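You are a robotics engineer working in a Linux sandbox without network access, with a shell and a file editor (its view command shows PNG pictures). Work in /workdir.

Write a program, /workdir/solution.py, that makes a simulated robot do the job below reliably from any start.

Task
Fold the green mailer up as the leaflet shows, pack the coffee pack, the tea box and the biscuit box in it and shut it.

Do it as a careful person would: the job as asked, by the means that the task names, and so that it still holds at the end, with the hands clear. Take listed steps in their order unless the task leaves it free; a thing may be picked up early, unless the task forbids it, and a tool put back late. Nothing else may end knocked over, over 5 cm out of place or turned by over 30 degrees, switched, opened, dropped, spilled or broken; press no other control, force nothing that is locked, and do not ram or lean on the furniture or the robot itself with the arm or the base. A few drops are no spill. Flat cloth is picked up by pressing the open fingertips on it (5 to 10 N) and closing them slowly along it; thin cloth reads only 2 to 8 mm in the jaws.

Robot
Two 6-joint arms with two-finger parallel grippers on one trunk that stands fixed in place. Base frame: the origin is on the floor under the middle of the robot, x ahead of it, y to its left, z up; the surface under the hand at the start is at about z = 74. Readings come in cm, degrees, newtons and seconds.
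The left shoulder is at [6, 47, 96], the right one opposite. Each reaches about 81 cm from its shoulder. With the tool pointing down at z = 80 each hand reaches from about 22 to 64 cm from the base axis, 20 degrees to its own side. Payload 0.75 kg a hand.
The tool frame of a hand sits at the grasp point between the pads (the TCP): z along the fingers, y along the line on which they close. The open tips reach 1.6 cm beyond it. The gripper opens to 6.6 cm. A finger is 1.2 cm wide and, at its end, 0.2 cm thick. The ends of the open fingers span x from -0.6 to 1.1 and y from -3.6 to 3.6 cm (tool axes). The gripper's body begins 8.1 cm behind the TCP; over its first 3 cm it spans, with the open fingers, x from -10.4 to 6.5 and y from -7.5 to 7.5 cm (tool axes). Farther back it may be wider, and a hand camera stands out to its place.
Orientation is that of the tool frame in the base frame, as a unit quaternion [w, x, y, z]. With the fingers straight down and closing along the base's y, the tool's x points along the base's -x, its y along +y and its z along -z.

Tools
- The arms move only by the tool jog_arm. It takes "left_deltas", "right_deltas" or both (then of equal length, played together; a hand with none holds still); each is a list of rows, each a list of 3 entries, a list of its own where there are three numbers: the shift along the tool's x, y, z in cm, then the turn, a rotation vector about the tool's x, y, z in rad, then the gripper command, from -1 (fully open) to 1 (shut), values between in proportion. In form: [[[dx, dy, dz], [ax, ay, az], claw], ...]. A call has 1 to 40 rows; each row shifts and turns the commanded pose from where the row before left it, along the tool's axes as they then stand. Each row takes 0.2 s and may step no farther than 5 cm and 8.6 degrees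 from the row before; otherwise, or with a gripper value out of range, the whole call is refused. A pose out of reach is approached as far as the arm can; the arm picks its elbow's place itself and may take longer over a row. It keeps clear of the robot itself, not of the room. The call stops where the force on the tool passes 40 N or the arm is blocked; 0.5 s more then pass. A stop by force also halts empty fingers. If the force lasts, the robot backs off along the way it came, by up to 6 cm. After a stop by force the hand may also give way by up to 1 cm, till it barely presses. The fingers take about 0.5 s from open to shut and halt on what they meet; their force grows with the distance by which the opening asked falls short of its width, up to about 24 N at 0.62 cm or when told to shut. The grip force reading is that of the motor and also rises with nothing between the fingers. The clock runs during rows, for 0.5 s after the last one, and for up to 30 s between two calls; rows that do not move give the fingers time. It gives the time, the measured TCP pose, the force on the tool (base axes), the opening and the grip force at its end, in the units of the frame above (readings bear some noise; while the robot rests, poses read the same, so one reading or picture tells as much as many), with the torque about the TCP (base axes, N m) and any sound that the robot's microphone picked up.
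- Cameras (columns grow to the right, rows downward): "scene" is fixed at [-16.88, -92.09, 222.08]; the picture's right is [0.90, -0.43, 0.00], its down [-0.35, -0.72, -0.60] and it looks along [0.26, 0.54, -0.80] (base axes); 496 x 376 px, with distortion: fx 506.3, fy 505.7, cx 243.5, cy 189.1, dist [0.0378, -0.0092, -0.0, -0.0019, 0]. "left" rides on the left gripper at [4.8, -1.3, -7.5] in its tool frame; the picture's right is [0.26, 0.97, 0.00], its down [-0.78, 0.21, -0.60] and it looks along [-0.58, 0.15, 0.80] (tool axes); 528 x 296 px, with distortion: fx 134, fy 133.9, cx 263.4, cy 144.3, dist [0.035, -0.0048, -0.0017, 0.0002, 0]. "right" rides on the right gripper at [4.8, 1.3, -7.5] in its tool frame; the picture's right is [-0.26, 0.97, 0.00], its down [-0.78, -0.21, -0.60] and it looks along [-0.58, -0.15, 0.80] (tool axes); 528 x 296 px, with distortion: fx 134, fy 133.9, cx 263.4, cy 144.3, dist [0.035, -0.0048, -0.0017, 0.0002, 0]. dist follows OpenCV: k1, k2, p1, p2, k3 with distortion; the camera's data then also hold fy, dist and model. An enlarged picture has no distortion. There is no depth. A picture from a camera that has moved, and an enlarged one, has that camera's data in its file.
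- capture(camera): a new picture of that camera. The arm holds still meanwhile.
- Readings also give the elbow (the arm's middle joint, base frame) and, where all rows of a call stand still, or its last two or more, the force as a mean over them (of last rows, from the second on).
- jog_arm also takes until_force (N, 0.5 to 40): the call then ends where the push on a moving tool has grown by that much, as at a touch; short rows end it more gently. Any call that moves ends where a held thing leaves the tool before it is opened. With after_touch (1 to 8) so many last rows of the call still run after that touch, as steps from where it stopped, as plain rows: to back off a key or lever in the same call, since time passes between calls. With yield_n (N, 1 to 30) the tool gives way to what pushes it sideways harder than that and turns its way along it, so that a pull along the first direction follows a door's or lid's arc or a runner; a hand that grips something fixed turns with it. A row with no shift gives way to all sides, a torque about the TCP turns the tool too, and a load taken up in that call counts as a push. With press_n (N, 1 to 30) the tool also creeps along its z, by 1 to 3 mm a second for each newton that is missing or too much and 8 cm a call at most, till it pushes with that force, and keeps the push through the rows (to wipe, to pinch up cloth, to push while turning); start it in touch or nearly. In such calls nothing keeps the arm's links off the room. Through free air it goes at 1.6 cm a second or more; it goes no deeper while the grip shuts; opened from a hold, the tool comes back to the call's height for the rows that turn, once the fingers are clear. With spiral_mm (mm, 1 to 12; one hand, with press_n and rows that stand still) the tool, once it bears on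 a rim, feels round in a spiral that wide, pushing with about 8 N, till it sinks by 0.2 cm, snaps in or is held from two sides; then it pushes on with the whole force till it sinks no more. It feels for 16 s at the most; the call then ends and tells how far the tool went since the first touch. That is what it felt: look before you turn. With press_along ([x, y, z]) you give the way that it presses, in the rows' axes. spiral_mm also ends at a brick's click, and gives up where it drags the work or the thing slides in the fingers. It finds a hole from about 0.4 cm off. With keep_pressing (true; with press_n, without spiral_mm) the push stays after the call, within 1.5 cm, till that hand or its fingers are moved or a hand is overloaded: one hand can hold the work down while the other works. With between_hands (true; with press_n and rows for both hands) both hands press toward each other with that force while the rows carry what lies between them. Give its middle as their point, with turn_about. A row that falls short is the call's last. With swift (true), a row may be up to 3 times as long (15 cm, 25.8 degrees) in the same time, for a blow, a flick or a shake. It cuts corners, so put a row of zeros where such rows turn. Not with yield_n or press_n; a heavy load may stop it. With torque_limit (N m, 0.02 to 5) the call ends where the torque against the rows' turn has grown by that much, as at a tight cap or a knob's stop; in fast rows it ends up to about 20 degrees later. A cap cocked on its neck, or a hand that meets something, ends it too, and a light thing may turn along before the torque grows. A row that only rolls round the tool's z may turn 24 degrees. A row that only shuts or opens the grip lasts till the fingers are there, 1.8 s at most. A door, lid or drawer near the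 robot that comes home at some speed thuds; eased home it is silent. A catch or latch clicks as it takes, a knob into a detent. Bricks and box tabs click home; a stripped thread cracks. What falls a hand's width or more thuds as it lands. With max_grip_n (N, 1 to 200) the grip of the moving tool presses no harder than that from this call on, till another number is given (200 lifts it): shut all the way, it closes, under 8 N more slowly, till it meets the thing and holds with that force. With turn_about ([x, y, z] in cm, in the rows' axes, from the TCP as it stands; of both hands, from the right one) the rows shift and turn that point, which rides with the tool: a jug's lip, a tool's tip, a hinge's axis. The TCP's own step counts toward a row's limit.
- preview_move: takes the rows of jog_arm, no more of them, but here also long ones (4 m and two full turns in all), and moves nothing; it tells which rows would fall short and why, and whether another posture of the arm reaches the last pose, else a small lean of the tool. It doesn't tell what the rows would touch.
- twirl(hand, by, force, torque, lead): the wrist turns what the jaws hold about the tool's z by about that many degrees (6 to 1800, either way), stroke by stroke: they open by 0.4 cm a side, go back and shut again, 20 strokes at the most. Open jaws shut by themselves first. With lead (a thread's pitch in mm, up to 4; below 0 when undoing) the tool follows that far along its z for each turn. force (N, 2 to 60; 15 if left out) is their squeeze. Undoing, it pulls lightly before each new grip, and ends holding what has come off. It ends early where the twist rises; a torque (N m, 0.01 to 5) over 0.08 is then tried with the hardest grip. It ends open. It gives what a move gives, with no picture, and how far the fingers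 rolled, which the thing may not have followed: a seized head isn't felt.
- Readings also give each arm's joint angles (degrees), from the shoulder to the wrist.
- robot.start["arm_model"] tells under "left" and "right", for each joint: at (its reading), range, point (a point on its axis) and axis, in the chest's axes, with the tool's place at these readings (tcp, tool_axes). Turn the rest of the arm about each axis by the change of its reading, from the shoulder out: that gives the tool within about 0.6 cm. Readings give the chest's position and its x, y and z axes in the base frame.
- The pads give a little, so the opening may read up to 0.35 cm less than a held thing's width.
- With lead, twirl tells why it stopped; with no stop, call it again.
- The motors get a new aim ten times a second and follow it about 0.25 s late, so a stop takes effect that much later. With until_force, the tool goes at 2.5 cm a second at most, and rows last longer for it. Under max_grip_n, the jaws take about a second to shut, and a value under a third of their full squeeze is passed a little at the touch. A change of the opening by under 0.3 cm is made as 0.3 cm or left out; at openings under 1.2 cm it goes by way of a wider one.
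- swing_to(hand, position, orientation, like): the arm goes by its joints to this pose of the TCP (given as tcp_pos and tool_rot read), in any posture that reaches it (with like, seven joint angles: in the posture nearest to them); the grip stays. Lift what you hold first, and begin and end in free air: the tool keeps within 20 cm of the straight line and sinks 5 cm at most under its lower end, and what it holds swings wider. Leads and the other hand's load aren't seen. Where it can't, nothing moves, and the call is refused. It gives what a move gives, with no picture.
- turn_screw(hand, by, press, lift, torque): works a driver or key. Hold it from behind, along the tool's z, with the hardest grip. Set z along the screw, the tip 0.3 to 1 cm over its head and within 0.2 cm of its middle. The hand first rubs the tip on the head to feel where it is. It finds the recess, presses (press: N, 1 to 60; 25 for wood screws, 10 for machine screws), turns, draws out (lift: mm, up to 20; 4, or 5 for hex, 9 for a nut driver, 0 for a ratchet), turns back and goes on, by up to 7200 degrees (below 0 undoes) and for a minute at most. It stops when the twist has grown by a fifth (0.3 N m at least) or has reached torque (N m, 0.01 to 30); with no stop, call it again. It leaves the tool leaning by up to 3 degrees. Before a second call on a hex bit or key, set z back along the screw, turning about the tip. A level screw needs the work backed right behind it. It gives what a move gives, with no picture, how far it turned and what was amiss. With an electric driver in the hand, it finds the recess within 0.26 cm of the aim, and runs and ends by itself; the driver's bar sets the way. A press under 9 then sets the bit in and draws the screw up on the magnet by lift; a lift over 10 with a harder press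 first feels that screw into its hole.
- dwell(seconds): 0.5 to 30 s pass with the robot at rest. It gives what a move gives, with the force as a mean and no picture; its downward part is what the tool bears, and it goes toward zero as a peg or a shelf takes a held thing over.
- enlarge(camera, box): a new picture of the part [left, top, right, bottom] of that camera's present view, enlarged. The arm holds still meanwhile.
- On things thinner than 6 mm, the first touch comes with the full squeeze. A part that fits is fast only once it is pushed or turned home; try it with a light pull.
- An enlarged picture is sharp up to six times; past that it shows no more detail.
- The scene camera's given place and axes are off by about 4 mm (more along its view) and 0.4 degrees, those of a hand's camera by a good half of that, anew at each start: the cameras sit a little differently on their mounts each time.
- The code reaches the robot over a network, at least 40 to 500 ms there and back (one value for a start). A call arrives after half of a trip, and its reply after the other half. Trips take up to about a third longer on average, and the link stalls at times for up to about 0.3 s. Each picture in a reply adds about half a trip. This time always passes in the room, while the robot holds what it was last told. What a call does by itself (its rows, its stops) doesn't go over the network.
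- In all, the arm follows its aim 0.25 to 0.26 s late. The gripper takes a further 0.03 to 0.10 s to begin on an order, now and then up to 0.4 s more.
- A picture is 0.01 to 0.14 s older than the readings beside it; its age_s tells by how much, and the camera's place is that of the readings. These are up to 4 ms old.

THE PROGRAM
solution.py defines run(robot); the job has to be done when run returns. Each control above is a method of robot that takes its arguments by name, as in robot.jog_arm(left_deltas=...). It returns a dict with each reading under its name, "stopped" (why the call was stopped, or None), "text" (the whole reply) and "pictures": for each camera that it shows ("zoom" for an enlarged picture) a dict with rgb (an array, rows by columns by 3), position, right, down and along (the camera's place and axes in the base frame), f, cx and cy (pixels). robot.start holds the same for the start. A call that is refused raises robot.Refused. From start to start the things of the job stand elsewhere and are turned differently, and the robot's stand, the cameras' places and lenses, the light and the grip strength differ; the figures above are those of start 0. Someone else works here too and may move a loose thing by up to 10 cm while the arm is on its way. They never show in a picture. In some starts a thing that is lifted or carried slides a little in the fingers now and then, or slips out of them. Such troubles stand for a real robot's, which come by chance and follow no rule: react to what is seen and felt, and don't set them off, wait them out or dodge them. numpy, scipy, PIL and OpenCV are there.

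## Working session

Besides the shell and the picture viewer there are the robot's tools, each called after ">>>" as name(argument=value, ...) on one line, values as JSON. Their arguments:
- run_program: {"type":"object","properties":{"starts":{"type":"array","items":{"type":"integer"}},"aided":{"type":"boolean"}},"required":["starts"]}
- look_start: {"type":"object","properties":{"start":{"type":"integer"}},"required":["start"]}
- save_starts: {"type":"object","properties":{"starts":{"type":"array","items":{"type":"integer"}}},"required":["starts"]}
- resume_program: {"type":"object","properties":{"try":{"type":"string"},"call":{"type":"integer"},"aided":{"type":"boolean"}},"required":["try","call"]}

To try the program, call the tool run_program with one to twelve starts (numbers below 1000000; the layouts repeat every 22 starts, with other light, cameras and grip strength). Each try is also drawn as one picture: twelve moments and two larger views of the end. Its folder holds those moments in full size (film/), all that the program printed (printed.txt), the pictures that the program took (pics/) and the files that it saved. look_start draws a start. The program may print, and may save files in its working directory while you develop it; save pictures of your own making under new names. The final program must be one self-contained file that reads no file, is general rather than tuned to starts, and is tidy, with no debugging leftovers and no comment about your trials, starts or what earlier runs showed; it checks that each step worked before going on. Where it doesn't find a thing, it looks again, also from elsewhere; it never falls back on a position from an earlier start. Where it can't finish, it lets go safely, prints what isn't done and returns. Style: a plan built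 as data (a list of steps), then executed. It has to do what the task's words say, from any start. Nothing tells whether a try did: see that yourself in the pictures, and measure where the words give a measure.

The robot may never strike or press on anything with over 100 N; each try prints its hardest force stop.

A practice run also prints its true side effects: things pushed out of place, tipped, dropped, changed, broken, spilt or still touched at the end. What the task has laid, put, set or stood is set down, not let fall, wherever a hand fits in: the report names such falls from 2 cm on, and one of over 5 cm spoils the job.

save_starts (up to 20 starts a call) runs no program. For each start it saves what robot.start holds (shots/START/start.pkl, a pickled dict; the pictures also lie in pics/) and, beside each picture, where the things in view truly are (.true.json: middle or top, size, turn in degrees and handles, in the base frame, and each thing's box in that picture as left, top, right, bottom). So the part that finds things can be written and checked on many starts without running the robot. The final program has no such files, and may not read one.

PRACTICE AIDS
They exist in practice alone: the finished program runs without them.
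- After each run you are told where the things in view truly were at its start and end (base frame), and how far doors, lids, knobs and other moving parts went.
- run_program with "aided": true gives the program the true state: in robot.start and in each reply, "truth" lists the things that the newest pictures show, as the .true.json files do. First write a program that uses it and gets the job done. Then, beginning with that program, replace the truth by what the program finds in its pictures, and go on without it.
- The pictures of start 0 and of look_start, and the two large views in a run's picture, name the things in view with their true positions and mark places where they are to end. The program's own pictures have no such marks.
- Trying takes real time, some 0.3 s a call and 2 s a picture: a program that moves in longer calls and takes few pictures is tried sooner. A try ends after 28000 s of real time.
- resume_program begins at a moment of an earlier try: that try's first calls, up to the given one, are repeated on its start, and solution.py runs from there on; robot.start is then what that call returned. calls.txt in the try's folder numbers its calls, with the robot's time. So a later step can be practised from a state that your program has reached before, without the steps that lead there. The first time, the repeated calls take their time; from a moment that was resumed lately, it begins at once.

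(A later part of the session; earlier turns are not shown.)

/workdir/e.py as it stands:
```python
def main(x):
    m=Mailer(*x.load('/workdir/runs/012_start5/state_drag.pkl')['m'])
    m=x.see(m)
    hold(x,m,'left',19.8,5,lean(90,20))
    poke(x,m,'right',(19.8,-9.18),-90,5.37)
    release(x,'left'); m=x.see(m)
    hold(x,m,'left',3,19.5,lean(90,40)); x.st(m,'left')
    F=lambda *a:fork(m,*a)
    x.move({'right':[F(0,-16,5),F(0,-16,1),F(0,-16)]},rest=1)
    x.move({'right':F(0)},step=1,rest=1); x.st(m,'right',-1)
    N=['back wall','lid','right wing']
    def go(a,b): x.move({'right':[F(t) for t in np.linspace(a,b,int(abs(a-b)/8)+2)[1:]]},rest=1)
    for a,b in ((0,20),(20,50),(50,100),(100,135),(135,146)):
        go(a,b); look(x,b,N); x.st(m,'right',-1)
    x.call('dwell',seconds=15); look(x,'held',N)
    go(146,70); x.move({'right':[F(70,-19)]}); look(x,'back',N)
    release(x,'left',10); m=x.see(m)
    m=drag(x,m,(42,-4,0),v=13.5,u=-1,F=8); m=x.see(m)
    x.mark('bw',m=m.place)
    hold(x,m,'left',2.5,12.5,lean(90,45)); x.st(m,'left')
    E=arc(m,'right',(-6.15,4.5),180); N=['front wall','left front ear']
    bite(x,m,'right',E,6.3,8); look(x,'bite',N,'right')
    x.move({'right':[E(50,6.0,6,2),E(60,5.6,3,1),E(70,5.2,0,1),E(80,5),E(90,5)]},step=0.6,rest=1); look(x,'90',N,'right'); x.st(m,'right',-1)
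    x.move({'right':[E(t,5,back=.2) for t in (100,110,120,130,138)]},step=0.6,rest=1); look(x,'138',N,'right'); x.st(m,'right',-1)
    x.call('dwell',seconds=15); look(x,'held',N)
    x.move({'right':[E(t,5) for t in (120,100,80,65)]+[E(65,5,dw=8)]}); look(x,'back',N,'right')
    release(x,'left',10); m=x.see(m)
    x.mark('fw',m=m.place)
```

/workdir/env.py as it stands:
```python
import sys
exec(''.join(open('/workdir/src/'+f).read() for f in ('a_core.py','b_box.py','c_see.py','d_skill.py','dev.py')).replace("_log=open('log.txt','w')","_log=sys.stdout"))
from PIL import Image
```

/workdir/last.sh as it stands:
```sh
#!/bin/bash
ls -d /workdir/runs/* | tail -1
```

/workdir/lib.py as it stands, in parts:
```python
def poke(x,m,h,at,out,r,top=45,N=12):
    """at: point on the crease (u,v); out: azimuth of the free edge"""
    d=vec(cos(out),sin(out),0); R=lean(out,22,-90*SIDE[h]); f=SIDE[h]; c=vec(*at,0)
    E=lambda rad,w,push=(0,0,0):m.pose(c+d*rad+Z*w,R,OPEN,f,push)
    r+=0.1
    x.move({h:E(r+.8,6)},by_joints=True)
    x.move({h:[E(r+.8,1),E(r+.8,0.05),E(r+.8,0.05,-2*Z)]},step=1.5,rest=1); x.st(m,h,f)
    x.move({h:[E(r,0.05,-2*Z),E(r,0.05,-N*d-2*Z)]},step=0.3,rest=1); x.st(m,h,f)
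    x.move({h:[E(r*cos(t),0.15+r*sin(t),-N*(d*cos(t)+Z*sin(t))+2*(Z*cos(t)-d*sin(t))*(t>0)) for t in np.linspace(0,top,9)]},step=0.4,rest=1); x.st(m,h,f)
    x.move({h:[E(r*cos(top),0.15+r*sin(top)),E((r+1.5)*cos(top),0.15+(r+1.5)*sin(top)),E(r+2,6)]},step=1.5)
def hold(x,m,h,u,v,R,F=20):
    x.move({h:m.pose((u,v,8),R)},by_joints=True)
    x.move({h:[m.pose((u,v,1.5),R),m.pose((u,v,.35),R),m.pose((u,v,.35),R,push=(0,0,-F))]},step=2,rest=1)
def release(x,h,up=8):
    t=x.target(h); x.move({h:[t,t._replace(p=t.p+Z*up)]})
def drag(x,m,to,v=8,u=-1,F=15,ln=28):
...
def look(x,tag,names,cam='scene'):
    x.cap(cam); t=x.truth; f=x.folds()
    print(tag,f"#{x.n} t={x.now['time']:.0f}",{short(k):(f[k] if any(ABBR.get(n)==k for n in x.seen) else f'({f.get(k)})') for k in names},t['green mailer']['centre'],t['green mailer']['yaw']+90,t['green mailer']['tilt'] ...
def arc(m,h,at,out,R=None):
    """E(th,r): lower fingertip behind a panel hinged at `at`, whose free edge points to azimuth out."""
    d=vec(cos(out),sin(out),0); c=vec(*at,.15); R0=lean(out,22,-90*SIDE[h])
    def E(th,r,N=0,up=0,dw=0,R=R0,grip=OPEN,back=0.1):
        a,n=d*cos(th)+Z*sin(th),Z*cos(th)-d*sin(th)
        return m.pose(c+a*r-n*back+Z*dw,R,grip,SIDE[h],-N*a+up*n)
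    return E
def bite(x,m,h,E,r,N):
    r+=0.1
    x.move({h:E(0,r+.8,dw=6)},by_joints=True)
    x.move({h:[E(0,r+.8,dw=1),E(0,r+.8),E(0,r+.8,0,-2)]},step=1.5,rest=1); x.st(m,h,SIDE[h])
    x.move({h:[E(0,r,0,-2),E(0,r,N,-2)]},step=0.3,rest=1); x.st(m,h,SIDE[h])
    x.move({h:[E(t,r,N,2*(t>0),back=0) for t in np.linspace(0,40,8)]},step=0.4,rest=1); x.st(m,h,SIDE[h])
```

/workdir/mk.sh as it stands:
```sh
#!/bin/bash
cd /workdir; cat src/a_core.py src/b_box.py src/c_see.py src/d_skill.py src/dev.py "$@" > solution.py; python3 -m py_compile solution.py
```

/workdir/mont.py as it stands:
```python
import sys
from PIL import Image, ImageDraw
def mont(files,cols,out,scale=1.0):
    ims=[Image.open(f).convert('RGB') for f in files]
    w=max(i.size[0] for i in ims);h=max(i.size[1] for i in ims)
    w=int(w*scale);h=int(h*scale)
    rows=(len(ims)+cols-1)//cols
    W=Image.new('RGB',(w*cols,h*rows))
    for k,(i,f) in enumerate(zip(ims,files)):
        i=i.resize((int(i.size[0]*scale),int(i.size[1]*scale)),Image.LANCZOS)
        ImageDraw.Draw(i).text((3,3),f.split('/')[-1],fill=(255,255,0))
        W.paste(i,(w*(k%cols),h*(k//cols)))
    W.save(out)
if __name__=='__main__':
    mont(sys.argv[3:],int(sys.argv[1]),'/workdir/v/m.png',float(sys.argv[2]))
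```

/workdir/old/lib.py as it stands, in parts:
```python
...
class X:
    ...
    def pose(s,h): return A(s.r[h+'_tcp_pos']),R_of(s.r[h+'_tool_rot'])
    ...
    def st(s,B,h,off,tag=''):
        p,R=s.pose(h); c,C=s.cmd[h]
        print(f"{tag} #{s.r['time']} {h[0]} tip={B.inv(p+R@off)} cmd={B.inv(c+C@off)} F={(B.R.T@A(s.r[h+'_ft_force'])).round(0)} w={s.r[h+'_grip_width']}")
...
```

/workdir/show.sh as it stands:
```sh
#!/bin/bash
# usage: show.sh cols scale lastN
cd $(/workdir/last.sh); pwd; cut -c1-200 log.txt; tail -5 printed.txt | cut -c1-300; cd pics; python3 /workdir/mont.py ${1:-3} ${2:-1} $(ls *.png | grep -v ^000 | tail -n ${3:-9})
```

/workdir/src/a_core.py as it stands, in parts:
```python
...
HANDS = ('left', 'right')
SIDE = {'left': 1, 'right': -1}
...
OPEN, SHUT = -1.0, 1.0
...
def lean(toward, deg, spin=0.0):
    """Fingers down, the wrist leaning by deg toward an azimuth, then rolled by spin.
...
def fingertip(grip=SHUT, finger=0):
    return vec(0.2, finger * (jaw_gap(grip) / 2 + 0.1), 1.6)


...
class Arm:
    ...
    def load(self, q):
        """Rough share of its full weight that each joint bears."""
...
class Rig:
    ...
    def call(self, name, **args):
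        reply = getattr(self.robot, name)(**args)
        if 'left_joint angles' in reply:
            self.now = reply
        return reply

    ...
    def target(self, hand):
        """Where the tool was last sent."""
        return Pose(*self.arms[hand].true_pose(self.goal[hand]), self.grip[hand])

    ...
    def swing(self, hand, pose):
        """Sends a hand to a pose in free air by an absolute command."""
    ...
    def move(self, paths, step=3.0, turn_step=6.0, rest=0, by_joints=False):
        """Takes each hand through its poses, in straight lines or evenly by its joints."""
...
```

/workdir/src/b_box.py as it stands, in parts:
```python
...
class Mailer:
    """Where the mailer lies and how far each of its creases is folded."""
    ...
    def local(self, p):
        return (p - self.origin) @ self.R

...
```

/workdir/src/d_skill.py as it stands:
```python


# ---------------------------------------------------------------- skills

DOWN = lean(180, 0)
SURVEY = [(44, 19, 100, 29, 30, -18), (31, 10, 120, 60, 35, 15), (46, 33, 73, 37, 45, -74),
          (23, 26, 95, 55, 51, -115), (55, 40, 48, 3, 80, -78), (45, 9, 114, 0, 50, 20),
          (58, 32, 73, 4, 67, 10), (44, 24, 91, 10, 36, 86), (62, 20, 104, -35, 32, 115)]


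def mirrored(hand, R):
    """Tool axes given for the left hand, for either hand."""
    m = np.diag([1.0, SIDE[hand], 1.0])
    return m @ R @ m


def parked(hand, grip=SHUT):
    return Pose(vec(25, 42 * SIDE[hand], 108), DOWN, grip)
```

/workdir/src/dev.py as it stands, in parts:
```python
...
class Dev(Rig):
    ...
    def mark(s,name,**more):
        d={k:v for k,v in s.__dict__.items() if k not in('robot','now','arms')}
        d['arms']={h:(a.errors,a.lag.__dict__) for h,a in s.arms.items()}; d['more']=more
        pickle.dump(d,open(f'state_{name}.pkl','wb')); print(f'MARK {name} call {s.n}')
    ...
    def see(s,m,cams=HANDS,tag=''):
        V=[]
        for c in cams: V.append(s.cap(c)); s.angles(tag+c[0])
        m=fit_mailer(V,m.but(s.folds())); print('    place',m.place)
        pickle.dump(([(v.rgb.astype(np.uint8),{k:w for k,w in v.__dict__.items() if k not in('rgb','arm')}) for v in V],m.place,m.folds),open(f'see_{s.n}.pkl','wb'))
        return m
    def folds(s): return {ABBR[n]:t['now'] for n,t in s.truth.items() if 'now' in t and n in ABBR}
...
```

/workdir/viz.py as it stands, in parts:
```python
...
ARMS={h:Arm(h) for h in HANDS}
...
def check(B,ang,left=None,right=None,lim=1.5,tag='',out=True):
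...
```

>>> resume_program(try="012_start5", call=53, aided=true)

```text
start 5: the program ran to its end; ended at 186 s after 37 calls; force stops 1, the hardest at 40 N; side effects: welcome right side is still touched; welcome left side is still touched; picture: runs/024_start5/film.png
truly, at the start (base frame, cm): green mailer middle [28.8, 5.4, 74.1], turned -80.0 degrees; coffee pack middle [33.4, 35.1, 75.6], turned -163.0 degrees; green mailer inside top [29.2, 5.5, 74.3], turned -80.0 degrees; tea box middle [45.6, 30.5, 75.5], turned -164.0 degrees; biscuit box middle [27.5, -37.1, 75.3], turned -123.0 degrees; green mailer right outer wall middle [31.1, -7.9, 74.1], turned to 0.0 degrees (shut 90.0, open 0.0); green mailer right back ear middle [40.0, -5.6, 74.1], turned to 0.0 degrees (shut 90.0, open 0.0); green mailer right wall top middle [31.7, -11.3, 74.1], turned to 0.0 degrees (shut 90.0, open 0.0); green mailer right inner wall middle [32.3, -14.7, 74.1], turned to 0.0 degrees (shut 90.0, open 0.0); green mailer right front ear middle [22.0, -8.7, 74.1], turned to -0.0 degrees (shut 90.0, open 0.0); green mailer back wall middle [38.0, 7.0, 74.1], turned to -0.0 degrees (shut 90.0, open 0.0); green mailer right lid wing middle [49.1, -2.8, 74.1], turned to 0.0 degrees (shut 90.0, open 0.0); green mailer front wall middle [19.7, 3.9, 74.1], turned to 0.0 degrees (shut 90.0, open 0.0); green mailer left back ear middle [35.7, 19.5, 74.1], turned to 0.0 degrees (shut 90.0, open 0.0); green mailer lid middle [47.0, 8.5, 74.1], turned to -0.0 degrees (shut 90.0, open 0.0); green mailer left inner wall middle [25.4, 25.5, 74.1], turned to 0.0 degrees (shut 90.0, open 0.0)
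truly, at the end (base frame, cm): green mailer middle [35.4, -2.6, 74.1], turned -85.0 degrees; coffee pack middle [33.4, 35.1, 75.6], turned -163.0 degrees; green mailer inside top [35.8, -2.6, 74.3], turned -85.0 degrees; tea box middle [45.6, 30.5, 75.5], turned -164.0 degrees; biscuit box middle [27.5, -37.1, 75.3], turned -123.0 degrees; green mailer right outer wall middle [36.6, -16.0, 74.1], turned to -0.0 degrees (shut 90.0, open 0.0); green mailer left outer wall middle [34.3, 10.8, 74.1], turned to -0.0 degrees (shut 90.0, open 0.0); green mailer right wall top middle [36.9, -19.5, 74.2], turned to 1.1 degrees (shut 90.0, open 0.0); green mailer left wall top middle [33.9, 14.3, 74.2], turned to 1.2 degrees (shut 90.0, open 0.0); green mailer right inner wall middle [37.2, -22.9, 74.2], turned to 0.1 degrees (shut 90.0, open 0.0); green mailer left back ear middle [43.5, 10.9, 74.2], turned to 1.0 degrees (shut 90.0, open 0.0); green mailer left inner wall middle [33.6, 17.7, 74.3], turned to 0.4 degrees (shut 90.0, open 0.0); green mailer right back ear middle [45.7, -14.5, 74.2], turned to 0.2 degrees (shut 90.0, open 0.0); green mailer right front ear middle [27.4, -16.1, 74.2], turned to 0.3 degrees (shut 90.0, open 0.0); green mailer left front ear middle [25.2, 9.3, 74.2], turned to 1.0 degrees (shut 90.0, open 0.0); green mailer back wall middle [44.7, -1.8, 74.2], turned to 0.0 degrees (shut 90.0, open 0.0)
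truly, parts that move: green mailer right outer wall turns from 90 (shut) to 0 (open) degrees: 0 at the start, -0.5 to 0.1 on the way, -0 at the end; green mailer right back ear turns from 90 (shut) to 0 (open) degrees: 0 at the start, 0 to 0.2 on the way, 0.2 at the end; green mailer right wall top turns from 90 (shut) to 0 (open) degrees: 0 at the start, 0 to 1.1 on the way, 1.1 at the end; green mailer right inner wall turns from 90 (shut) to 0 (open) degrees: 0 at the start, 0 to 0.1 on the way, 0.1 at the end; green mailer right front ear turns from 90 (shut) to 0 (open) degrees: -0 at the start, -0 to 0.3 on the way, 0.3 at the end; green mailer back wall turns from 90 (shut) to 0 (open) degrees: -0 at the start, -0.2 to 1.9 on the way, 0 at the end; green mailer right lid wing turns from 90 (shut) to 0 (open) degrees: 0 at the start, 0 to 48.9 on the way, 22 at the end; green mailer front wall turns from 90 (shut) to 0 (open) degrees: 0 at the start, 0 to 0.2 on the way, 0.1 at the end
```

```bash
cd /workdir && ./show.sh 3 0.9 9
```

```text
/workdir/runs/024_start5
    l  M=[30.5, -2.2] 6
    r  M=[30.5, -2.2] 6
    place [30.75 -2.41  5.34]
 #59 r tip=[ 19.66 -15.61  -0.07] goal=[ 19.8  -15.45   0.05] F=[-0. -1.  6.] w=6.57
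 #60 r tip=[ 19.68 -14.67  -0.01] goal=[ 19.8  -14.65   0.05] F=[  1. -13.   5.] w=6.61
 #61 r tip=[ 19.66 -12.79   4.  ] goal=[ 19.8  -13.05   4.02] F=[ 2. -6. -1.] w=6.61
    l  M=[30.5, -2.1] 6 RW=21
    r  M=[30.5, -2.1] 6
    place [30.74 -2.57  5.88]
 #67 l tip=[ 3.27 19.7   0.55] goal=[ 3.   19.5   0.35] F=[ 3. -8. 18.] w=0.0
 #69 r tip=[ 19.39 -10.28   0.25] goal=[ 19.35 -10.     0.25] F=[-8. -3.  3.] w=6.61
20 #71 t=144 {'BW': 1.3, 'LID': 0.1, 'RW': 24.0} [30.5, -1.9, 76.6] 6.0 9
 #71 r tip=[ 18.49 -10.19   4.75] goal=[ 18.52 -10.     4.76] F=[10.  2. -5.] w=6.61
50 #73 t=147 {'BW': 1.9, 'LID': 0.3, 'RW': 25.5} [30.5, -1.3, 79.2] 6.0 19
 #73 r tip=[ 14.55 -10.27  10.18] goal=[ 14.56 -10.    10.33] F=[ 8.  2. -3.] w=6.61
100 #75 t=150 {'BW': '(1.9)', 'LID': '(0.3)', 'RW': '(25.5)'} [30.5, -2.1, 74.2] 6.0 0
 #75 r tip=[  3.94 -10.14  13.11] goal=[  3.76 -10.    13.13] F=[ 6.  2. -4.] w=6.57
135 #77 t=152 {'BW': '(1.9)', 'LID': '(0.3)', 'RW': '(25.5)'} [30.5, -2.1, 74.2] 6.0 0
 #77 r tip=[ -3.15 -10.15   9.45] goal=[ -3.25 -10.     9.41] F=[3. 1. 3.] w=6.57
146 #79 t=154 {'BW': '(1.9)', 'LID': '(0.3)', 'RW': '(25.5)'} [30.5, -2.1, 74.2] 6.0 0
 #79 r tip=[ -4.71 -10.16   7.53] goal=[ -4.85 -10.     7.45] F=[3. 1. 3.] w=6.57
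held #81 t=170 {'BW': '(1.9)', 'LID': '(0.3)', 'RW': '(25.5)'} [30.5, -2.1, 74.2] 6.0 0
back #84 t=174 {'BW': '(-0.2)', 'LID': '(0.3)', 'RW': 22.0} [30.5, -2.1, 74.2] 6.0 0
    l  M=[30.5, -2.1] 6 LBE=1 LFE=1
    r  M=[30.5, -2.1] 6
    place [30.77 -2.4   5.32]
 #89 l tip=[-1.07 13.74  0.42] goal=[-1.   13.5   0.35] F=[-0.  3. 16.] w=0.0
 #89 r tip=[ -1.09 -13.67   0.51] goal=[ -1.   -13.5    0.35] F=[-0. -1. 12.] w=0.0
ost recent call last):
  File "solution.py", line 685, in run
    try: main(Dev(robot))
         ~~~~^^^^^^^^^^^^
  File "solution.py", line 752, in main
    m=drag(x,m,(42,-4,0),v=13.5,u=-1,F=8); m=x.see(m)
  File "solution.py", line 709, in drag
    x.move({h:[P(mm,h,.35,F) for mm in ms] for h in HANDS},step=1,turn_step=3,rest=1)
    ~~~~~~^^^^^^^^^^^^^^^^^^^^^^^^^^^^^^^^^^^^^^^^^^^^^^^^^^^^^^^^^^^^^^^^^^^^^^^^^^^
  File "solution.py", line 268, in move
    self.play({h: t[1:] + t[-1:] * rest for h, t in tracks.items()})
    ~~~~~~~~~^^^^^^^^^^^^^^^^^^^^^^^^^^^^^^^^^^^^^^^^^^^^^^^^^^^^^^^
  File "solution.py", line 316, in play
    raise Trouble(f"an arm was stopped: {reply['stopped']}")
<run_path>.Trouble: an arm was stopped: stopped in row 14 (left hand): the force on the tool passed its limit at 40 N (the readings are from after the stop); the commanded pose is now the measured one
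```

View /workdir/v/m.png

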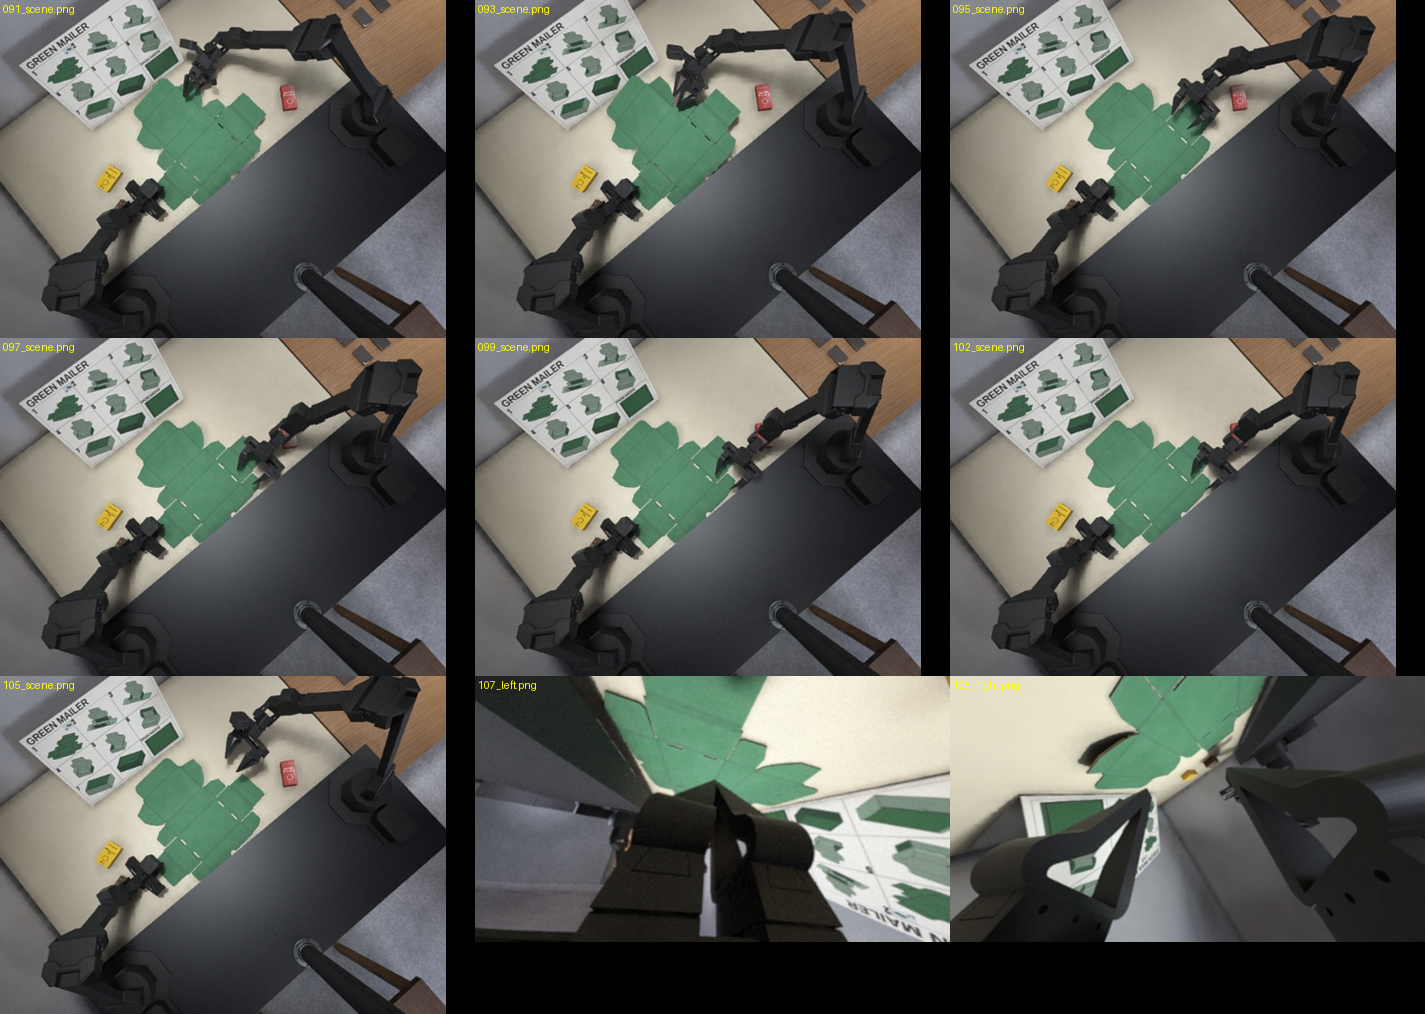

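```bash
cd /workdir && python3 - <<'EOF'
s=open('e.py').read()
s=s.replace("""    hold(x,m,'left',3,19.5,lean(90,40)); x.st(m,'left')
    F=""","""    hold(x,m,'left',-3.5,7,lean(90,33)); x.st(m,'left')
    F=""")
s=s.replace("""    for a,b in ((0,20),(20,50),(50,100),(100,135),(135,146)):
""","""    go(0,92); x.call('dwell',seconds=8); look(x,'92',N); go(92,40); look(x,'back',N)
    release(x,'left',10); hold(x,m,'left',3,19.5,lean(90,40)); x.st(m,'left')
    for a,b in ((40,70),(70,100),(100,135),(135,146)):
""")
s=s.replace("    m=drag(","    assert m.folds['back wall']>60\n    m=drag(")
open('e.py','w').write(s)
EOF
./mk.sh lib.py e.py
```

```text
(no output)
```

>>> resume_program(try="012_start5", call=53, aided=true)

```text
start 5: the program ran to its end; ended at 221 s after 49 calls; force stops 0; side effects: welcome left side is still touched; picture: runs/025_start5/film.png
truly, at the start (base frame, cm): green mailer middle [28.8, 5.4, 74.1], turned -80.0 degrees; coffee pack middle [33.4, 35.1, 75.6], turned -163.0 degrees; green mailer inside top [29.2, 5.5, 74.3], turned -80.0 degrees; tea box middle [45.6, 30.5, 75.5], turned -164.0 degrees; biscuit box middle [27.5, -37.1, 75.3], turned -123.0 degrees; green mailer right outer wall middle [31.1, -7.9, 74.1], turned to 0.0 degrees (shut 90.0, open 0.0); green mailer right back ear middle [40.0, -5.6, 74.1], turned to 0.0 degrees (shut 90.0, open 0.0); green mailer right wall top middle [31.7, -11.3, 74.1], turned to 0.0 degrees (shut 90.0, open 0.0); green mailer right inner wall middle [32.3, -14.7, 74.1], turned to 0.0 degrees (shut 90.0, open 0.0); green mailer right front ear middle [22.0, -8.7, 74.1], turned to -0.0 degrees (shut 90.0, open 0.0); green mailer back wall middle [38.0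, 7.0, 74.1], turned to -0.0 degrees (shut 90.0, open 0.0); green mailer right lid wing middle [49.1, -2.8, 74.1], turned to 0.0 degrees (shut 90.0, open 0.0); green mailer front wall middle [19.7, 3.9, 74.1], turned to 0.0 degrees (shut 90.0, open 0.0); green mailer left back ear middle [35.7, 19.5, 74.1], turned to 0.0 degrees (shut 90.0, open 0.0); green mailer lid middle [47.0, 8.5, 74.1], turned to -0.0 degrees (shut 90.0, open 0.0); green mailer left inner wall middle [25.4, 25.5, 74.1], turned to 0.0 degrees (shut 90.0, open 0.0)
truly, at the end (base frame, cm): green mailer middle [38.9, -3.4, 74.1], turned -82.0 degrees; coffee pack middle [33.4, 35.1, 75.6], turned -163.0 degrees; green mailer inside top [39.3, -3.4, 74.3], turned -82.0 degrees; tea box middle [45.6, 30.5, 75.5], turned -164.0 degrees; biscuit box middle [27.5, -37.1, 75.3], turned -123.0 degrees; green mailer left outer wall middle [36.9, 9.9, 74.1], turned to -0.0 degrees (shut 90.0, open 0.0); green mailer left back ear middle [44.0, 10.2, 77.0], turned to -1.0 degrees (shut 90.0, open 0.0); green mailer left wall top middle [36.4, 13.4, 74.1], turned to 0.1 degrees (shut 90.0, open 0.0); green mailer left inner wall middle [35.9, 16.8, 74.2], turned to 0.1 degrees (shut 90.0, open 0.0); green mailer front wall middle [29.7, -4.8, 74.2], turned to 0.9 degrees (shut 90.0, open 0.0); green mailer left front ear middle [27.9, 7.9, 74.2], turned to 0.8 degrees (shut 90.0, open 0.0); green mailer left lid wing middle [46.9, 9.4, 86.0], turned to 0.8 degrees (shut 90.0, open 0.0); green mailer back wall middle [45.9, -2.4, 77.2], turned to 72.3 degrees (shut 90.0, open 0.0); green mailer lid middle [48.6, -2.0, 85.9], turned to 0.1 degrees (shut 90.0, open 0.0); green mailer right front ear middle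 [31.6, -17.3, 74.2], turned to 0.1 degrees (shut 90.0, open 0.0); green mailer right outer wall middle [40.8, -16.8, 74.2], turned to 0.1 degrees (shut 90.0, open 0.0)
truly, parts that move: green mailer right outer wall turns from 90 (shut) to 0 (open) degrees: 0 at the start, -0.1 to 0.1 on the way, 0.1 at the end; green mailer right back ear turns from 90 (shut) to 0 (open) degrees: 0 at the start, -4.1 to 0 on the way, -1 at the end; green mailer right wall top turns from 90 (shut) to 0 (open) degrees: 0 at the start, 0 to 0.7 on the way, 0.7 at the end; green mailer right inner wall turns from 90 (shut) to 0 (open) degrees: 0 at the start, 0 to 0 on the way, -0 at the end; green mailer right front ear turns from 90 (shut) to 0 (open) degrees: -0 at the start, -0 to 0.1 on the way, 0.1 at the end; green mailer back wall turns from 90 (shut) to 0 (open) degrees: -0 at the start, -0 to 83.6 on the way, 72.3 at the end; green mailer right lid wing turns from 90 (shut) to 0 (open) degrees: 0 at the start, 0 to 48.4 on the way, 21.9 at the end; green mailer front wall turns from 90 (shut) to 0 (open) degrees: 0 at the start, 0 to 1.3 on the way, 0.9 at the end
```

```bash
cd /workdir && ./show.sh 3 0.9 9
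```

```text
/workdir/runs/025_start5
    l  M=[30.5, -2.2] 6
    r  M=[30.5, -2.2] 6
    place [30.75 -2.41  5.34]
 #59 r tip=[ 19.66 -15.61  -0.07] goal=[ 19.8  -15.45   0.05] F=[-3. -2.  4.] w=6.57
 #60 r tip=[ 19.65 -14.64  -0.02] goal=[ 19.8  -14.65   0.05] F=[ -9. -16.   2.] w=6.61
 #61 r tip=[ 19.66 -12.82   3.99] goal=[ 19.8  -13.05   4.02] F=[ 2. -7.  0.] w=6.61
    l  M=[30.5, -2.1] 6 RW=21
    r  M=[30.5, -2.1] 6
    place [30.73 -2.54  5.63]
  TEXT 67 ["left hand out of reach, approached as far as the arm can: row 8 (row 8: the arm would meet the robot's body; short by 0.5 cm and 1.0 degrees)"]
 #67 l tip=[-3.56  7.18  0.45] goal=[-3.5   7.    0.35] F=[-1.  2. 15.] w=0.0
 #69 r tip=[ 19.41 -10.3    0.25] goal=[ 19.35 -10.     0.25] F=[-8. -4.  3.] w=6.61
92 #72 t=156 {'BW': 83.6, 'LID': 7.2, 'RW': 25.6} [30.1, -2.4, 74.2] 3.0 0
back #74 t=160 {'BW': 42.0, 'LID': 0.8, 'RW': 22.1} [30.1, -2.4, 74.1] 3.0 0
 #77 l tip=[ 3.15 19.25  0.6 ] goal=[ 3.   19.5   0.35] F=[ 6. -4. 11.] w=0.0
70 #79 t=170 {'BW': 65.6, 'LID': 2.2, 'RW': 22.1} [30.0, -2.4, 74.2] 3.0 0
 #79 r tip=[ 10.76 -10.34  12.64] goal=[ 10.57 -10.    12.59] F=[ 8.  2. -3.] w=6.61
100 #81 t=172 {'BW': '(65.6)', 'LID': 5.2, 'RW': 22.1} [29.9, -2.4, 74.2] 3.0 0
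 #81 r tip=[  4.09 -10.2   13.31] goal=[  3.76 -10.    13.13] F=[ 7.  2. -2.] w=6.61
135 #83 t=174 {'BW': '(65.6)', 'LID': 5.4, 'RW': 24.8} [29.9, -2.4, 74.2] 3.0 0
 #83 r tip=[ -3.03 -10.18   9.53] goal=[ -3.25 -10.     9.41] F=[3. 1. 4.] w=6.61
146 #85 t=176 {'BW': '(65.6)', 'LID': 8.8, 'RW': 31.3} [29.9, -2.4, 74.2] 3.0 0
 #85 r tip=[-4.56 -9.98  7.75] goal=[ -4.85 -10.     7.45] F=[3. 0. 6.] w=6.61
held #87 t=191 {'BW': '(65.6)', 'LID': 8.6, 'RW': 31.3} [29.8, -2.4, 74.2] 3.0 0
back #90 t=196 {'BW': '(79.3)', 'LID': '(1.3)', 'RW': 22.2} [29.8, -2.4, 74.2] 3.0 0
    l  M=[29.7, -2.3] 3 RW=22 LBE=-1 RBE=-1
    r  M=[29.7, -2.3] 3
    place [29.99 -2.57  2.22]
 #95 l tip=[-0.97 13.26  0.89] goal=[-1.   13.5   0.35] F=[2. 0. 2.] w=0.0
 #95 r tip=[ -1.11 -13.57   0.48] goal=[ -1.   -13.5    0.35] F=[ 0. -3. 13.] w=0.0
 #96 l tip=[-0.9  13.52  0.72] goal=[-1.   13.5   0.35] F=[-6.  5.  4.] w=0.0
 #96 r tip=[ -1.69 -13.2    0.49] goal=[ -1.   -13.5    0.35] F=[-13.  -3.  17.] w=0.0
    l  M=[38.9, -3.4] 8
    r  M=[38.9, -3.4] 8
    place [39.21 -3.66  7.4 ]
MARK bw call 99
 #101 l tip=[ 2.72 12.5   0.66] goal=[ 2.5  12.5   0.35] F=[ 2. -4. 13.] w=0.0
   try: main(Dev(robot))
         ~~~~^^^^^^^^^^^^
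  File "solution.py", line 759, in main
    bite(x,m,'right',E,6.3,8); look(x,'bite',N,'right')
    ~~~~^^^^^^^^^^^^^^^^^^^^^
  File "solution.py", line 732, in bite
    x.move({h:[E(0,r+.8,dw=1),E(0,r+.8),E(0,r+.8,0,-2)]},step=1.5,rest=1); x.st(m,h,SIDE[h])
    ~~~~~~^^^^^^^^^^^^^^^^^^^^^^^^^^^^^^^^^^^^^^^^^^^^^^^^^^^^^^^^^^^^^^^
  File "solution.py", line 260, in move
    poses = [self.arms[h].read_pose(q) for q in leg(12)]
                                                ~~~^^^^
  File "solution.py", line 284, in straight
    qs.append(solve(p0 + (end.p - p0) * t, R0 @ turn_by(spin * t), qs[-1]))
              ~~~~~^^^^^^^^^^^^^^^^^^^^^^^^^^^^^^^^^^^^^^^^^^^^^^^^^^^^^^^
  File "solution.py", line 277, in solve
    raise Trouble(f'the {hand} hand cannot reach {np.round(p)}')
<run_path>.Trouble: the right hand cannot reach [28. -1. 78.]
```

View /workdir/v/m.png

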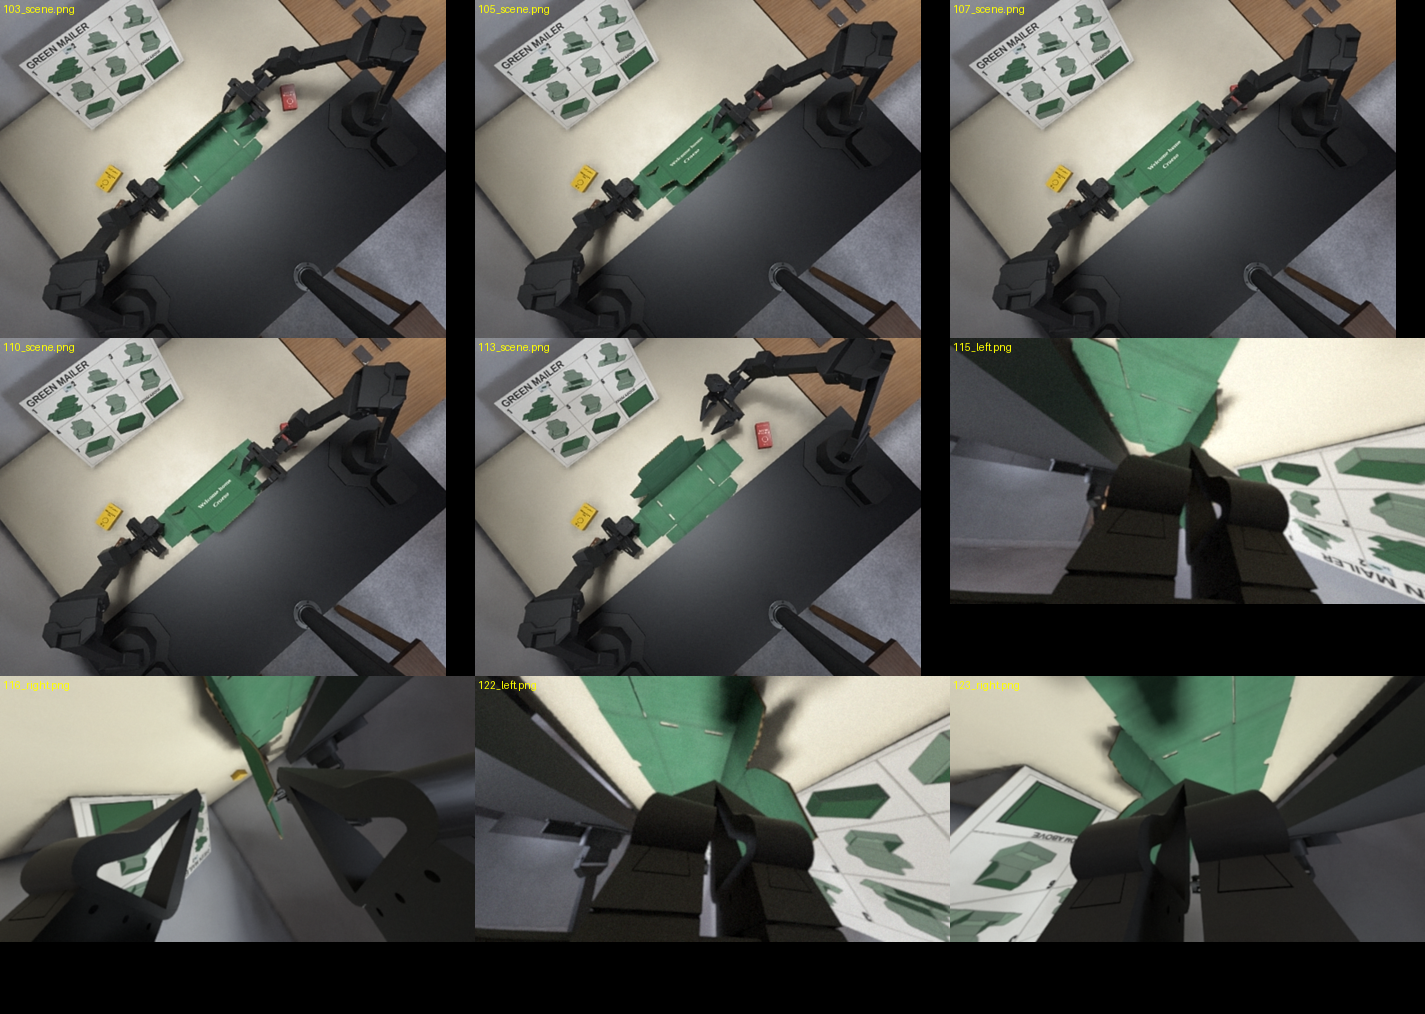

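```bash
cd /workdir && cat > t2.py <<'EOF'
exec(open('viz.py').read()); exec(open('lib.py').read())
for a in ARMS.values(): a.LOW=a.LOW-100; a.HIGH=a.HIGH+100
m=Mailer(41,-4,0); ims=[]
hold=m.pose((2,12.5,0.3),lean(90,47,0))
for v in (4.5,-4.5):
  E=arc(m,'right',(-6.15,v),180)
  for th,r in ((0,7.2),(45,6.3),(90,5),(138,5)):
    f={'back wall':78,'lid':2,'right wing':21,'front wall':th}
    check(m,f,hold,E(th,r),tag=f'{v} {th}',lim=3.0)
for v in (4.5,):
  E=arc(m,'right',(-6.15,v),180)
  for th,r in ((0,7.2),(45,6.3),(90,5),(138,5)):
    f={'back wall':78,'lid':2,'right wing':21,'front wall':th}
    P=E(th,r); R=lean(180,22,-90); P=m.pose(m.local(P.p+P.R@fingertip(OPEN,-1)),R,OPEN,1)
    check(m,f,None,P,tag=f'flip {v} {th}',lim=3.0)
EOF
python3 t2.py | sed 's/[lr].fing[^;]*; //g'
```

```text
4.5 0 l:q=[  32.   45.   98.   80.   39. -126.]; l.cam-table 1.8; l.cam-LIW 1.5; r:q=[ 71.  46.  80. -27.  50. 177.]; r.rail-PLATE 2.2; HH (9.5, 'd405', 'rail')
4.5 45 l:q=[  32.   45.   98.   80.   39. -126.]; l.cam-table 1.8; l.cam-LIW 1.5; r:q=[ 68.  43.  76. -25.  56. 171.]; HH (7.2, 'd405', 'fing+')
4.5 90 l:q=[  32.   45.   98.   80.   39. -126.]; l.cam-table 1.8; l.cam-LIW 1.5; r:q=[ 63.  45.  69. -23.  58. 164.]; HH (4.5, 'd405', 'cam')
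4.5 138 l:q=[  32.   45.   98.   80.   39. -126.]; l.cam-table 1.8; l.cam-LIW 1.5; r:q=[ 60.  51.  62. -22.  58. 160.]; HH (1.9, 'd405', 'cam')
-4.5 0 l:q=[  32.   45.   98.   80.   39. -126.]; l.cam-table 1.8; l.cam-LIW 1.5; r:q=[  66.   34.  104.  -34.   38. -177.]; r.rail-PLATE 2.2; HH (99,)
-4.5 45 l:q=[  32.   45.   98.   80.   39. -126.]; l.cam-table 1.8; l.cam-LIW 1.5; r:q=[ 63.  29. 101. -29.  43. 173.]; HH (99,)
-4.5 90 l:q=[  32.   45.   98.   80.   39. -126.]; l.cam-table 1.8; l.cam-LIW 1.5; r:q=[ 58.  32.  94. -27.  45. 166.]; HH (11.6, 'd405', 'cam')
-4.5 138 l:q=[  32.   45.   98.   80.   39. -126.]; l.cam-table 1.8; l.cam-LIW 1.5; r:q=[ 54.  37.  89. -26.  44. 161.]; HH (10.8, 'd405', 'cam')
flip 4.5 0 r:q=[ 71.  46.  78. -27.  51.  -3.]; r.rail-PLATE 2.2
flip 4.5 45 r:q=[ 68.  43.  74. -25.  56.  -9.]; r.fing+-FW -0.1
flip 4.5 90 r:q=[ 63.  46.  67. -23.  58. -16.]; r.fing+-FW -0.1
flip 4.5 138 r:q=[ 60.  52.  60. -22.  59. -20.]; r.fing+-FW -0.1
```

```bash
cd /workdir && python3 - <<'EOF'
s=open('lib.py').read()
s=s.replace("def arc(m,h,at,out,R=None):","def arc(m,h,at,out,f):").replace("R0=lean(out,22,-90*SIDE[h])\n","R0=lean(out,22,-90*f)\n").replace("R,grip,SIDE[h],-N*a","R,grip,f,-N*a")
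s=s.replace("def bite(x,m,h,E,r,N):","def bite(x,m,h,E,r,N,f):").replace("x.st(m,h,SIDE[h])","x.st(m,h,f)")
s+='''def resync(x):
    for h in HANDS: x.swing(h,x.target(h))
'''
open('lib.py','w').write(s)
EOF
cat > e.py <<'EOF'
def main(x):
    m=Mailer(*x.load('/workdir/runs/025_start5/state_bw.pkl')['m'],x.folds())
    resync(x); N=['front wall','left front ear','back wall']; look(x,'start',N,'left')
    m=drag(x,m,(44,-4,0),v=13.5,u=-1,F=8); m=x.see(m); look(x,'dragged',N,'left')
    x.mark('bw',m=m.place)
    hold(x,m,'left',1.5,13,lean(90,45)); x.st(m,'left')
    E=arc(m,'right',(-6.15,3.5),180,1)
    bite(x,m,'right',E,6.3,8,1); look(x,'bite',N,'right')
    x.move({'right':[E(50,6.0,6,2),E(60,5.6,3,1),E(70,5.2,0,1),E(80,5),E(90,5)]},step=0.6,rest=1); look(x,'90',N,'right'); x.st(m,'right',1)
    x.move({'right':[E(t,5,back=.2) for t in (100,110,120,130,138)]},step=0.6,rest=1); look(x,'138',N,'right'); x.st(m,'right',1)
    x.call('dwell',seconds=15); look(x,'held',N)
    x.move({'right':[E(t,5) for t in (120,100,80,65)]+[E(65,5,dw=8)]}); look(x,'back',N,'right')
    release(x,'left',10); m=x.see(m)
    x.mark('fw',m=m.place)
EOF
./mk.sh lib.py e.py
```

```text
(no output)
```

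>>> resume_program(try="025_start5", call=99, aided=true)

```text
start 5: the program ran to its end; ended at 262 s after 28 calls; force stops 0; side effects: none; picture: runs/026_start5/film.png
truly, at the start (base frame, cm): green mailer middle [28.8, 5.4, 74.1], turned -80.0 degrees; coffee pack middle [33.4, 35.1, 75.6], turned -163.0 degrees; green mailer inside top [29.2, 5.5, 74.3], turned -80.0 degrees; tea box middle [45.6, 30.5, 75.5], turned -164.0 degrees; biscuit box middle [27.5, -37.1, 75.3], turned -123.0 degrees; green mailer right outer wall middle [31.1, -7.9, 74.1], turned to 0.0 degrees (shut 90.0, open 0.0); green mailer right back ear middle [40.0, -5.6, 74.1], turned to 0.0 degrees (shut 90.0, open 0.0); green mailer right wall top middle [31.7, -11.3, 74.1], turned to 0.0 degrees (shut 90.0, open 0.0); green mailer right inner wall middle [32.3, -14.7, 74.1], turned to 0.0 degrees (shut 90.0, open 0.0); green mailer right front ear middle [22.0, -8.7, 74.1], turned to -0.0 degrees (shut 90.0, open 0.0); green mailer back wall middle [38.0, 7.0, 74.1], turned to -0.0 degrees (shut 90.0, open 0.0); green mailer right lid wing middle [49.1, -2.8, 74.1], turned to 0.0 degrees (shut 90.0, open 0.0); green mailer front wall middle [19.7, 3.9, 74.1], turned to 0.0 degrees (shut 90.0, open 0.0); green mailer left back ear middle [35.7, 19.5, 74.1], turned to 0.0 degrees (shut 90.0, open 0.0); green mailer lid middle [47.0, 8.5, 74.1], turned to -0.0 degrees (shut 90.0, open 0.0); green mailer left inner wall middle [25.4, 25.5, 74.1], turned to 0.0 degrees (shut 90.0, open 0.0)
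truly, at the end (base frame, cm): green mailer middle [44.2, -3.5, 74.2], turned -83.0 degrees; coffee pack middle [33.4, 35.1, 75.6], turned -163.0 degrees; green mailer inside top [44.6, -3.5, 74.3], turned -83.0 degrees; tea box middle [45.6, 30.5, 75.5], turned -164.0 degrees; biscuit box middle [27.5, -37.1, 75.3], turned -123.0 degrees; green mailer left lid wing middle [52.6, 9.2, 85.9], turned to 0.8 degrees (shut 90.0, open 0.0); green mailer left back ear middle [49.6, 10.0, 77.0], turned to -0.9 degrees (shut 90.0, open 0.0); green mailer left outer wall middle [42.4, 9.8, 74.1], turned to -0.0 degrees (shut 90.0, open 0.0); green mailer left wall top middle [42.0, 13.3, 74.2], turned to 0.8 degrees (shut 90.0, open 0.0); green mailer left front ear middle [35.7, 8.2, 77.1], turned to 0.9 degrees (shut 90.0, open 0.0); green mailer front wall middle [37.2, -4.5, 77.2], turned to 74.3 degrees (shut 90.0, open 0.0); green mailer left inner wall middle [41.5, 16.7, 74.2], turned to 0.1 degrees (shut 90.0, open 0.0); green mailer lid middle [54.1, -2.3, 85.8], turned to 0.1 degrees (shut 90.0, open 0.0); green mailer back wall middle [51.3, -2.6, 77.2], turned to 71.5 degrees (shut 90.0, open 0.0); green mailer tuck flap middle [56.9, -1.9, 94.1], turned to 0.2 degrees (shut 90.0, open 0.0); green mailer right front ear middle [38.9, -17.1, 77.1], turned to 0.1 degrees (shut 90.0, open 0.0)
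truly, parts that move: green mailer right outer wall turns from 90 (shut) to 0 (open) degrees: 0 at the start, -0.1 to 0.1 on the way, -0 at the end; green mailer right back ear turns from 90 (shut) to 0 (open) degrees: 0 at the start, -4.1 to 0 on the way, -0.9 at the end; green mailer right wall top turns from 90 (shut) to 0 (open) degrees: 0 at the start, 0 to 0.7 on the way, 0.7 at the end; green mailer right inner wall turns from 90 (shut) to 0 (open) degrees: 0 at the start, 0 to 0 on the way, -0 at the end; green mailer right front ear turns from 90 (shut) to 0 (open) degrees: -0 at the start, -0 to 0.1 on the way, 0.1 at the end; green mailer back wall turns from 90 (shut) to 0 (open) degrees: -0 at the start, -0 to 83.6 on the way, 71.5 at the end; green mailer right lid wing turns from 90 (shut) to 0 (open) degrees: 0 at the start, 0 to 48.4 on the way, 21.9 at the end; green mailer front wall turns from 90 (shut) to 0 (open) degrees: 0 at the start, 0 to 125.9 on the way, 74.3 at the end
```

```bash
cd /workdir && ./show.sh 3 0.9 6
```

```text
/workdir/runs/026_start5
start #102 t=212 {'FW': '(1.3)', 'LFE': '(0.9)', 'BW': '(72.2)'} [38.9, -3.4, 74.1] 8.0 0
 #104 l tip=[-1.18 13.7   0.39] goal=[-1.   13.5   0.35] F=[-3.  3. 13.] w=0.0
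 #104 r tip=[ -0.98 -13.54   0.49] goal=[ -1.   -13.5    0.35] F=[ 1.  0. 14.] w=0.0
 #105 l tip=[-1.53 13.42  0.42] goal=[-1.   13.5   0.35] F=[-11.   6.  13.] w=0.0
 #105 r tip=[ -1.36 -13.42   0.42] goal=[ -1.   -13.5    0.35] F=[-11.  -5.  17.] w=0.0
    l  M=[43.0, -3.6] 3
    r  M=[43.0, -3.6] 3
    place [43.29 -3.86  2.59]
dragged #109 t=220 {'FW': '(1.3)', 'LFE': '(0.8)', 'BW': '(72.2)'} [43.0, -3.6, 74.2] 3.0 0
MARK bw call 109
 #111 l tip=[ 1.69 13.23  0.6 ] goal=[ 1.5  13.    0.35] F=[ 3. -2. 20.] w=0.0
 #113 r tip=[-13.4    3.33  -0.18] goal=[-13.35   3.5    0.05] F=[1. 1. 7.] w=6.57
 #114 r tip=[-12.43   3.19  -0.21] goal=[-12.55   3.5    0.05] F=[-11.  -7.   4.] w=6.61
 #115 r tip=[-10.96   2.66   3.05] goal=[-11.05   3.5    4.26] F=[-5. -2. -6.] w=6.61
bite #116 t=235 {'FW': 28.0, 'LFE': 1.4, 'BW': 71.5} [44.1, -3.6, 74.5] 7.0 2
90 #118 t=238 {'FW': 75.1, 'LFE': 1.3, 'BW': 71.5} [44.1, -3.6, 74.1] 7.0 0
 #118 r tip=[-6.9   3.69  5.06] goal=[-6.25  3.5   5.15] F=[-11. -11.   2.] w=6.61
138 #120 t=241 {'FW': 124.1, 'LFE': 1.2, 'BW': 71.5} [44.1, -3.6, 74.1] 7.0 0
 #120 r tip=[-2.75  3.87  4.05] goal=[-2.57  3.5   3.64] F=[-9. -9.  4.] w=6.57
held #122 t=257 {'FW': 125.9, 'LFE': 1.0, 'BW': 71.5} [44.2, -3.5, 74.1] 7.0 0
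back #124 t=259 {'FW': 74.3, 'LFE': 0.9, 'BW': 71.5} [44.2, -3.5, 74.1] 7.0 0
    l  M=[44.2, -3.5] 7 FW=74 BW=72
    r  M=[44.2, -3.5] 7
    place [44.65 -4.    7.44]
MARK fw call 127
```

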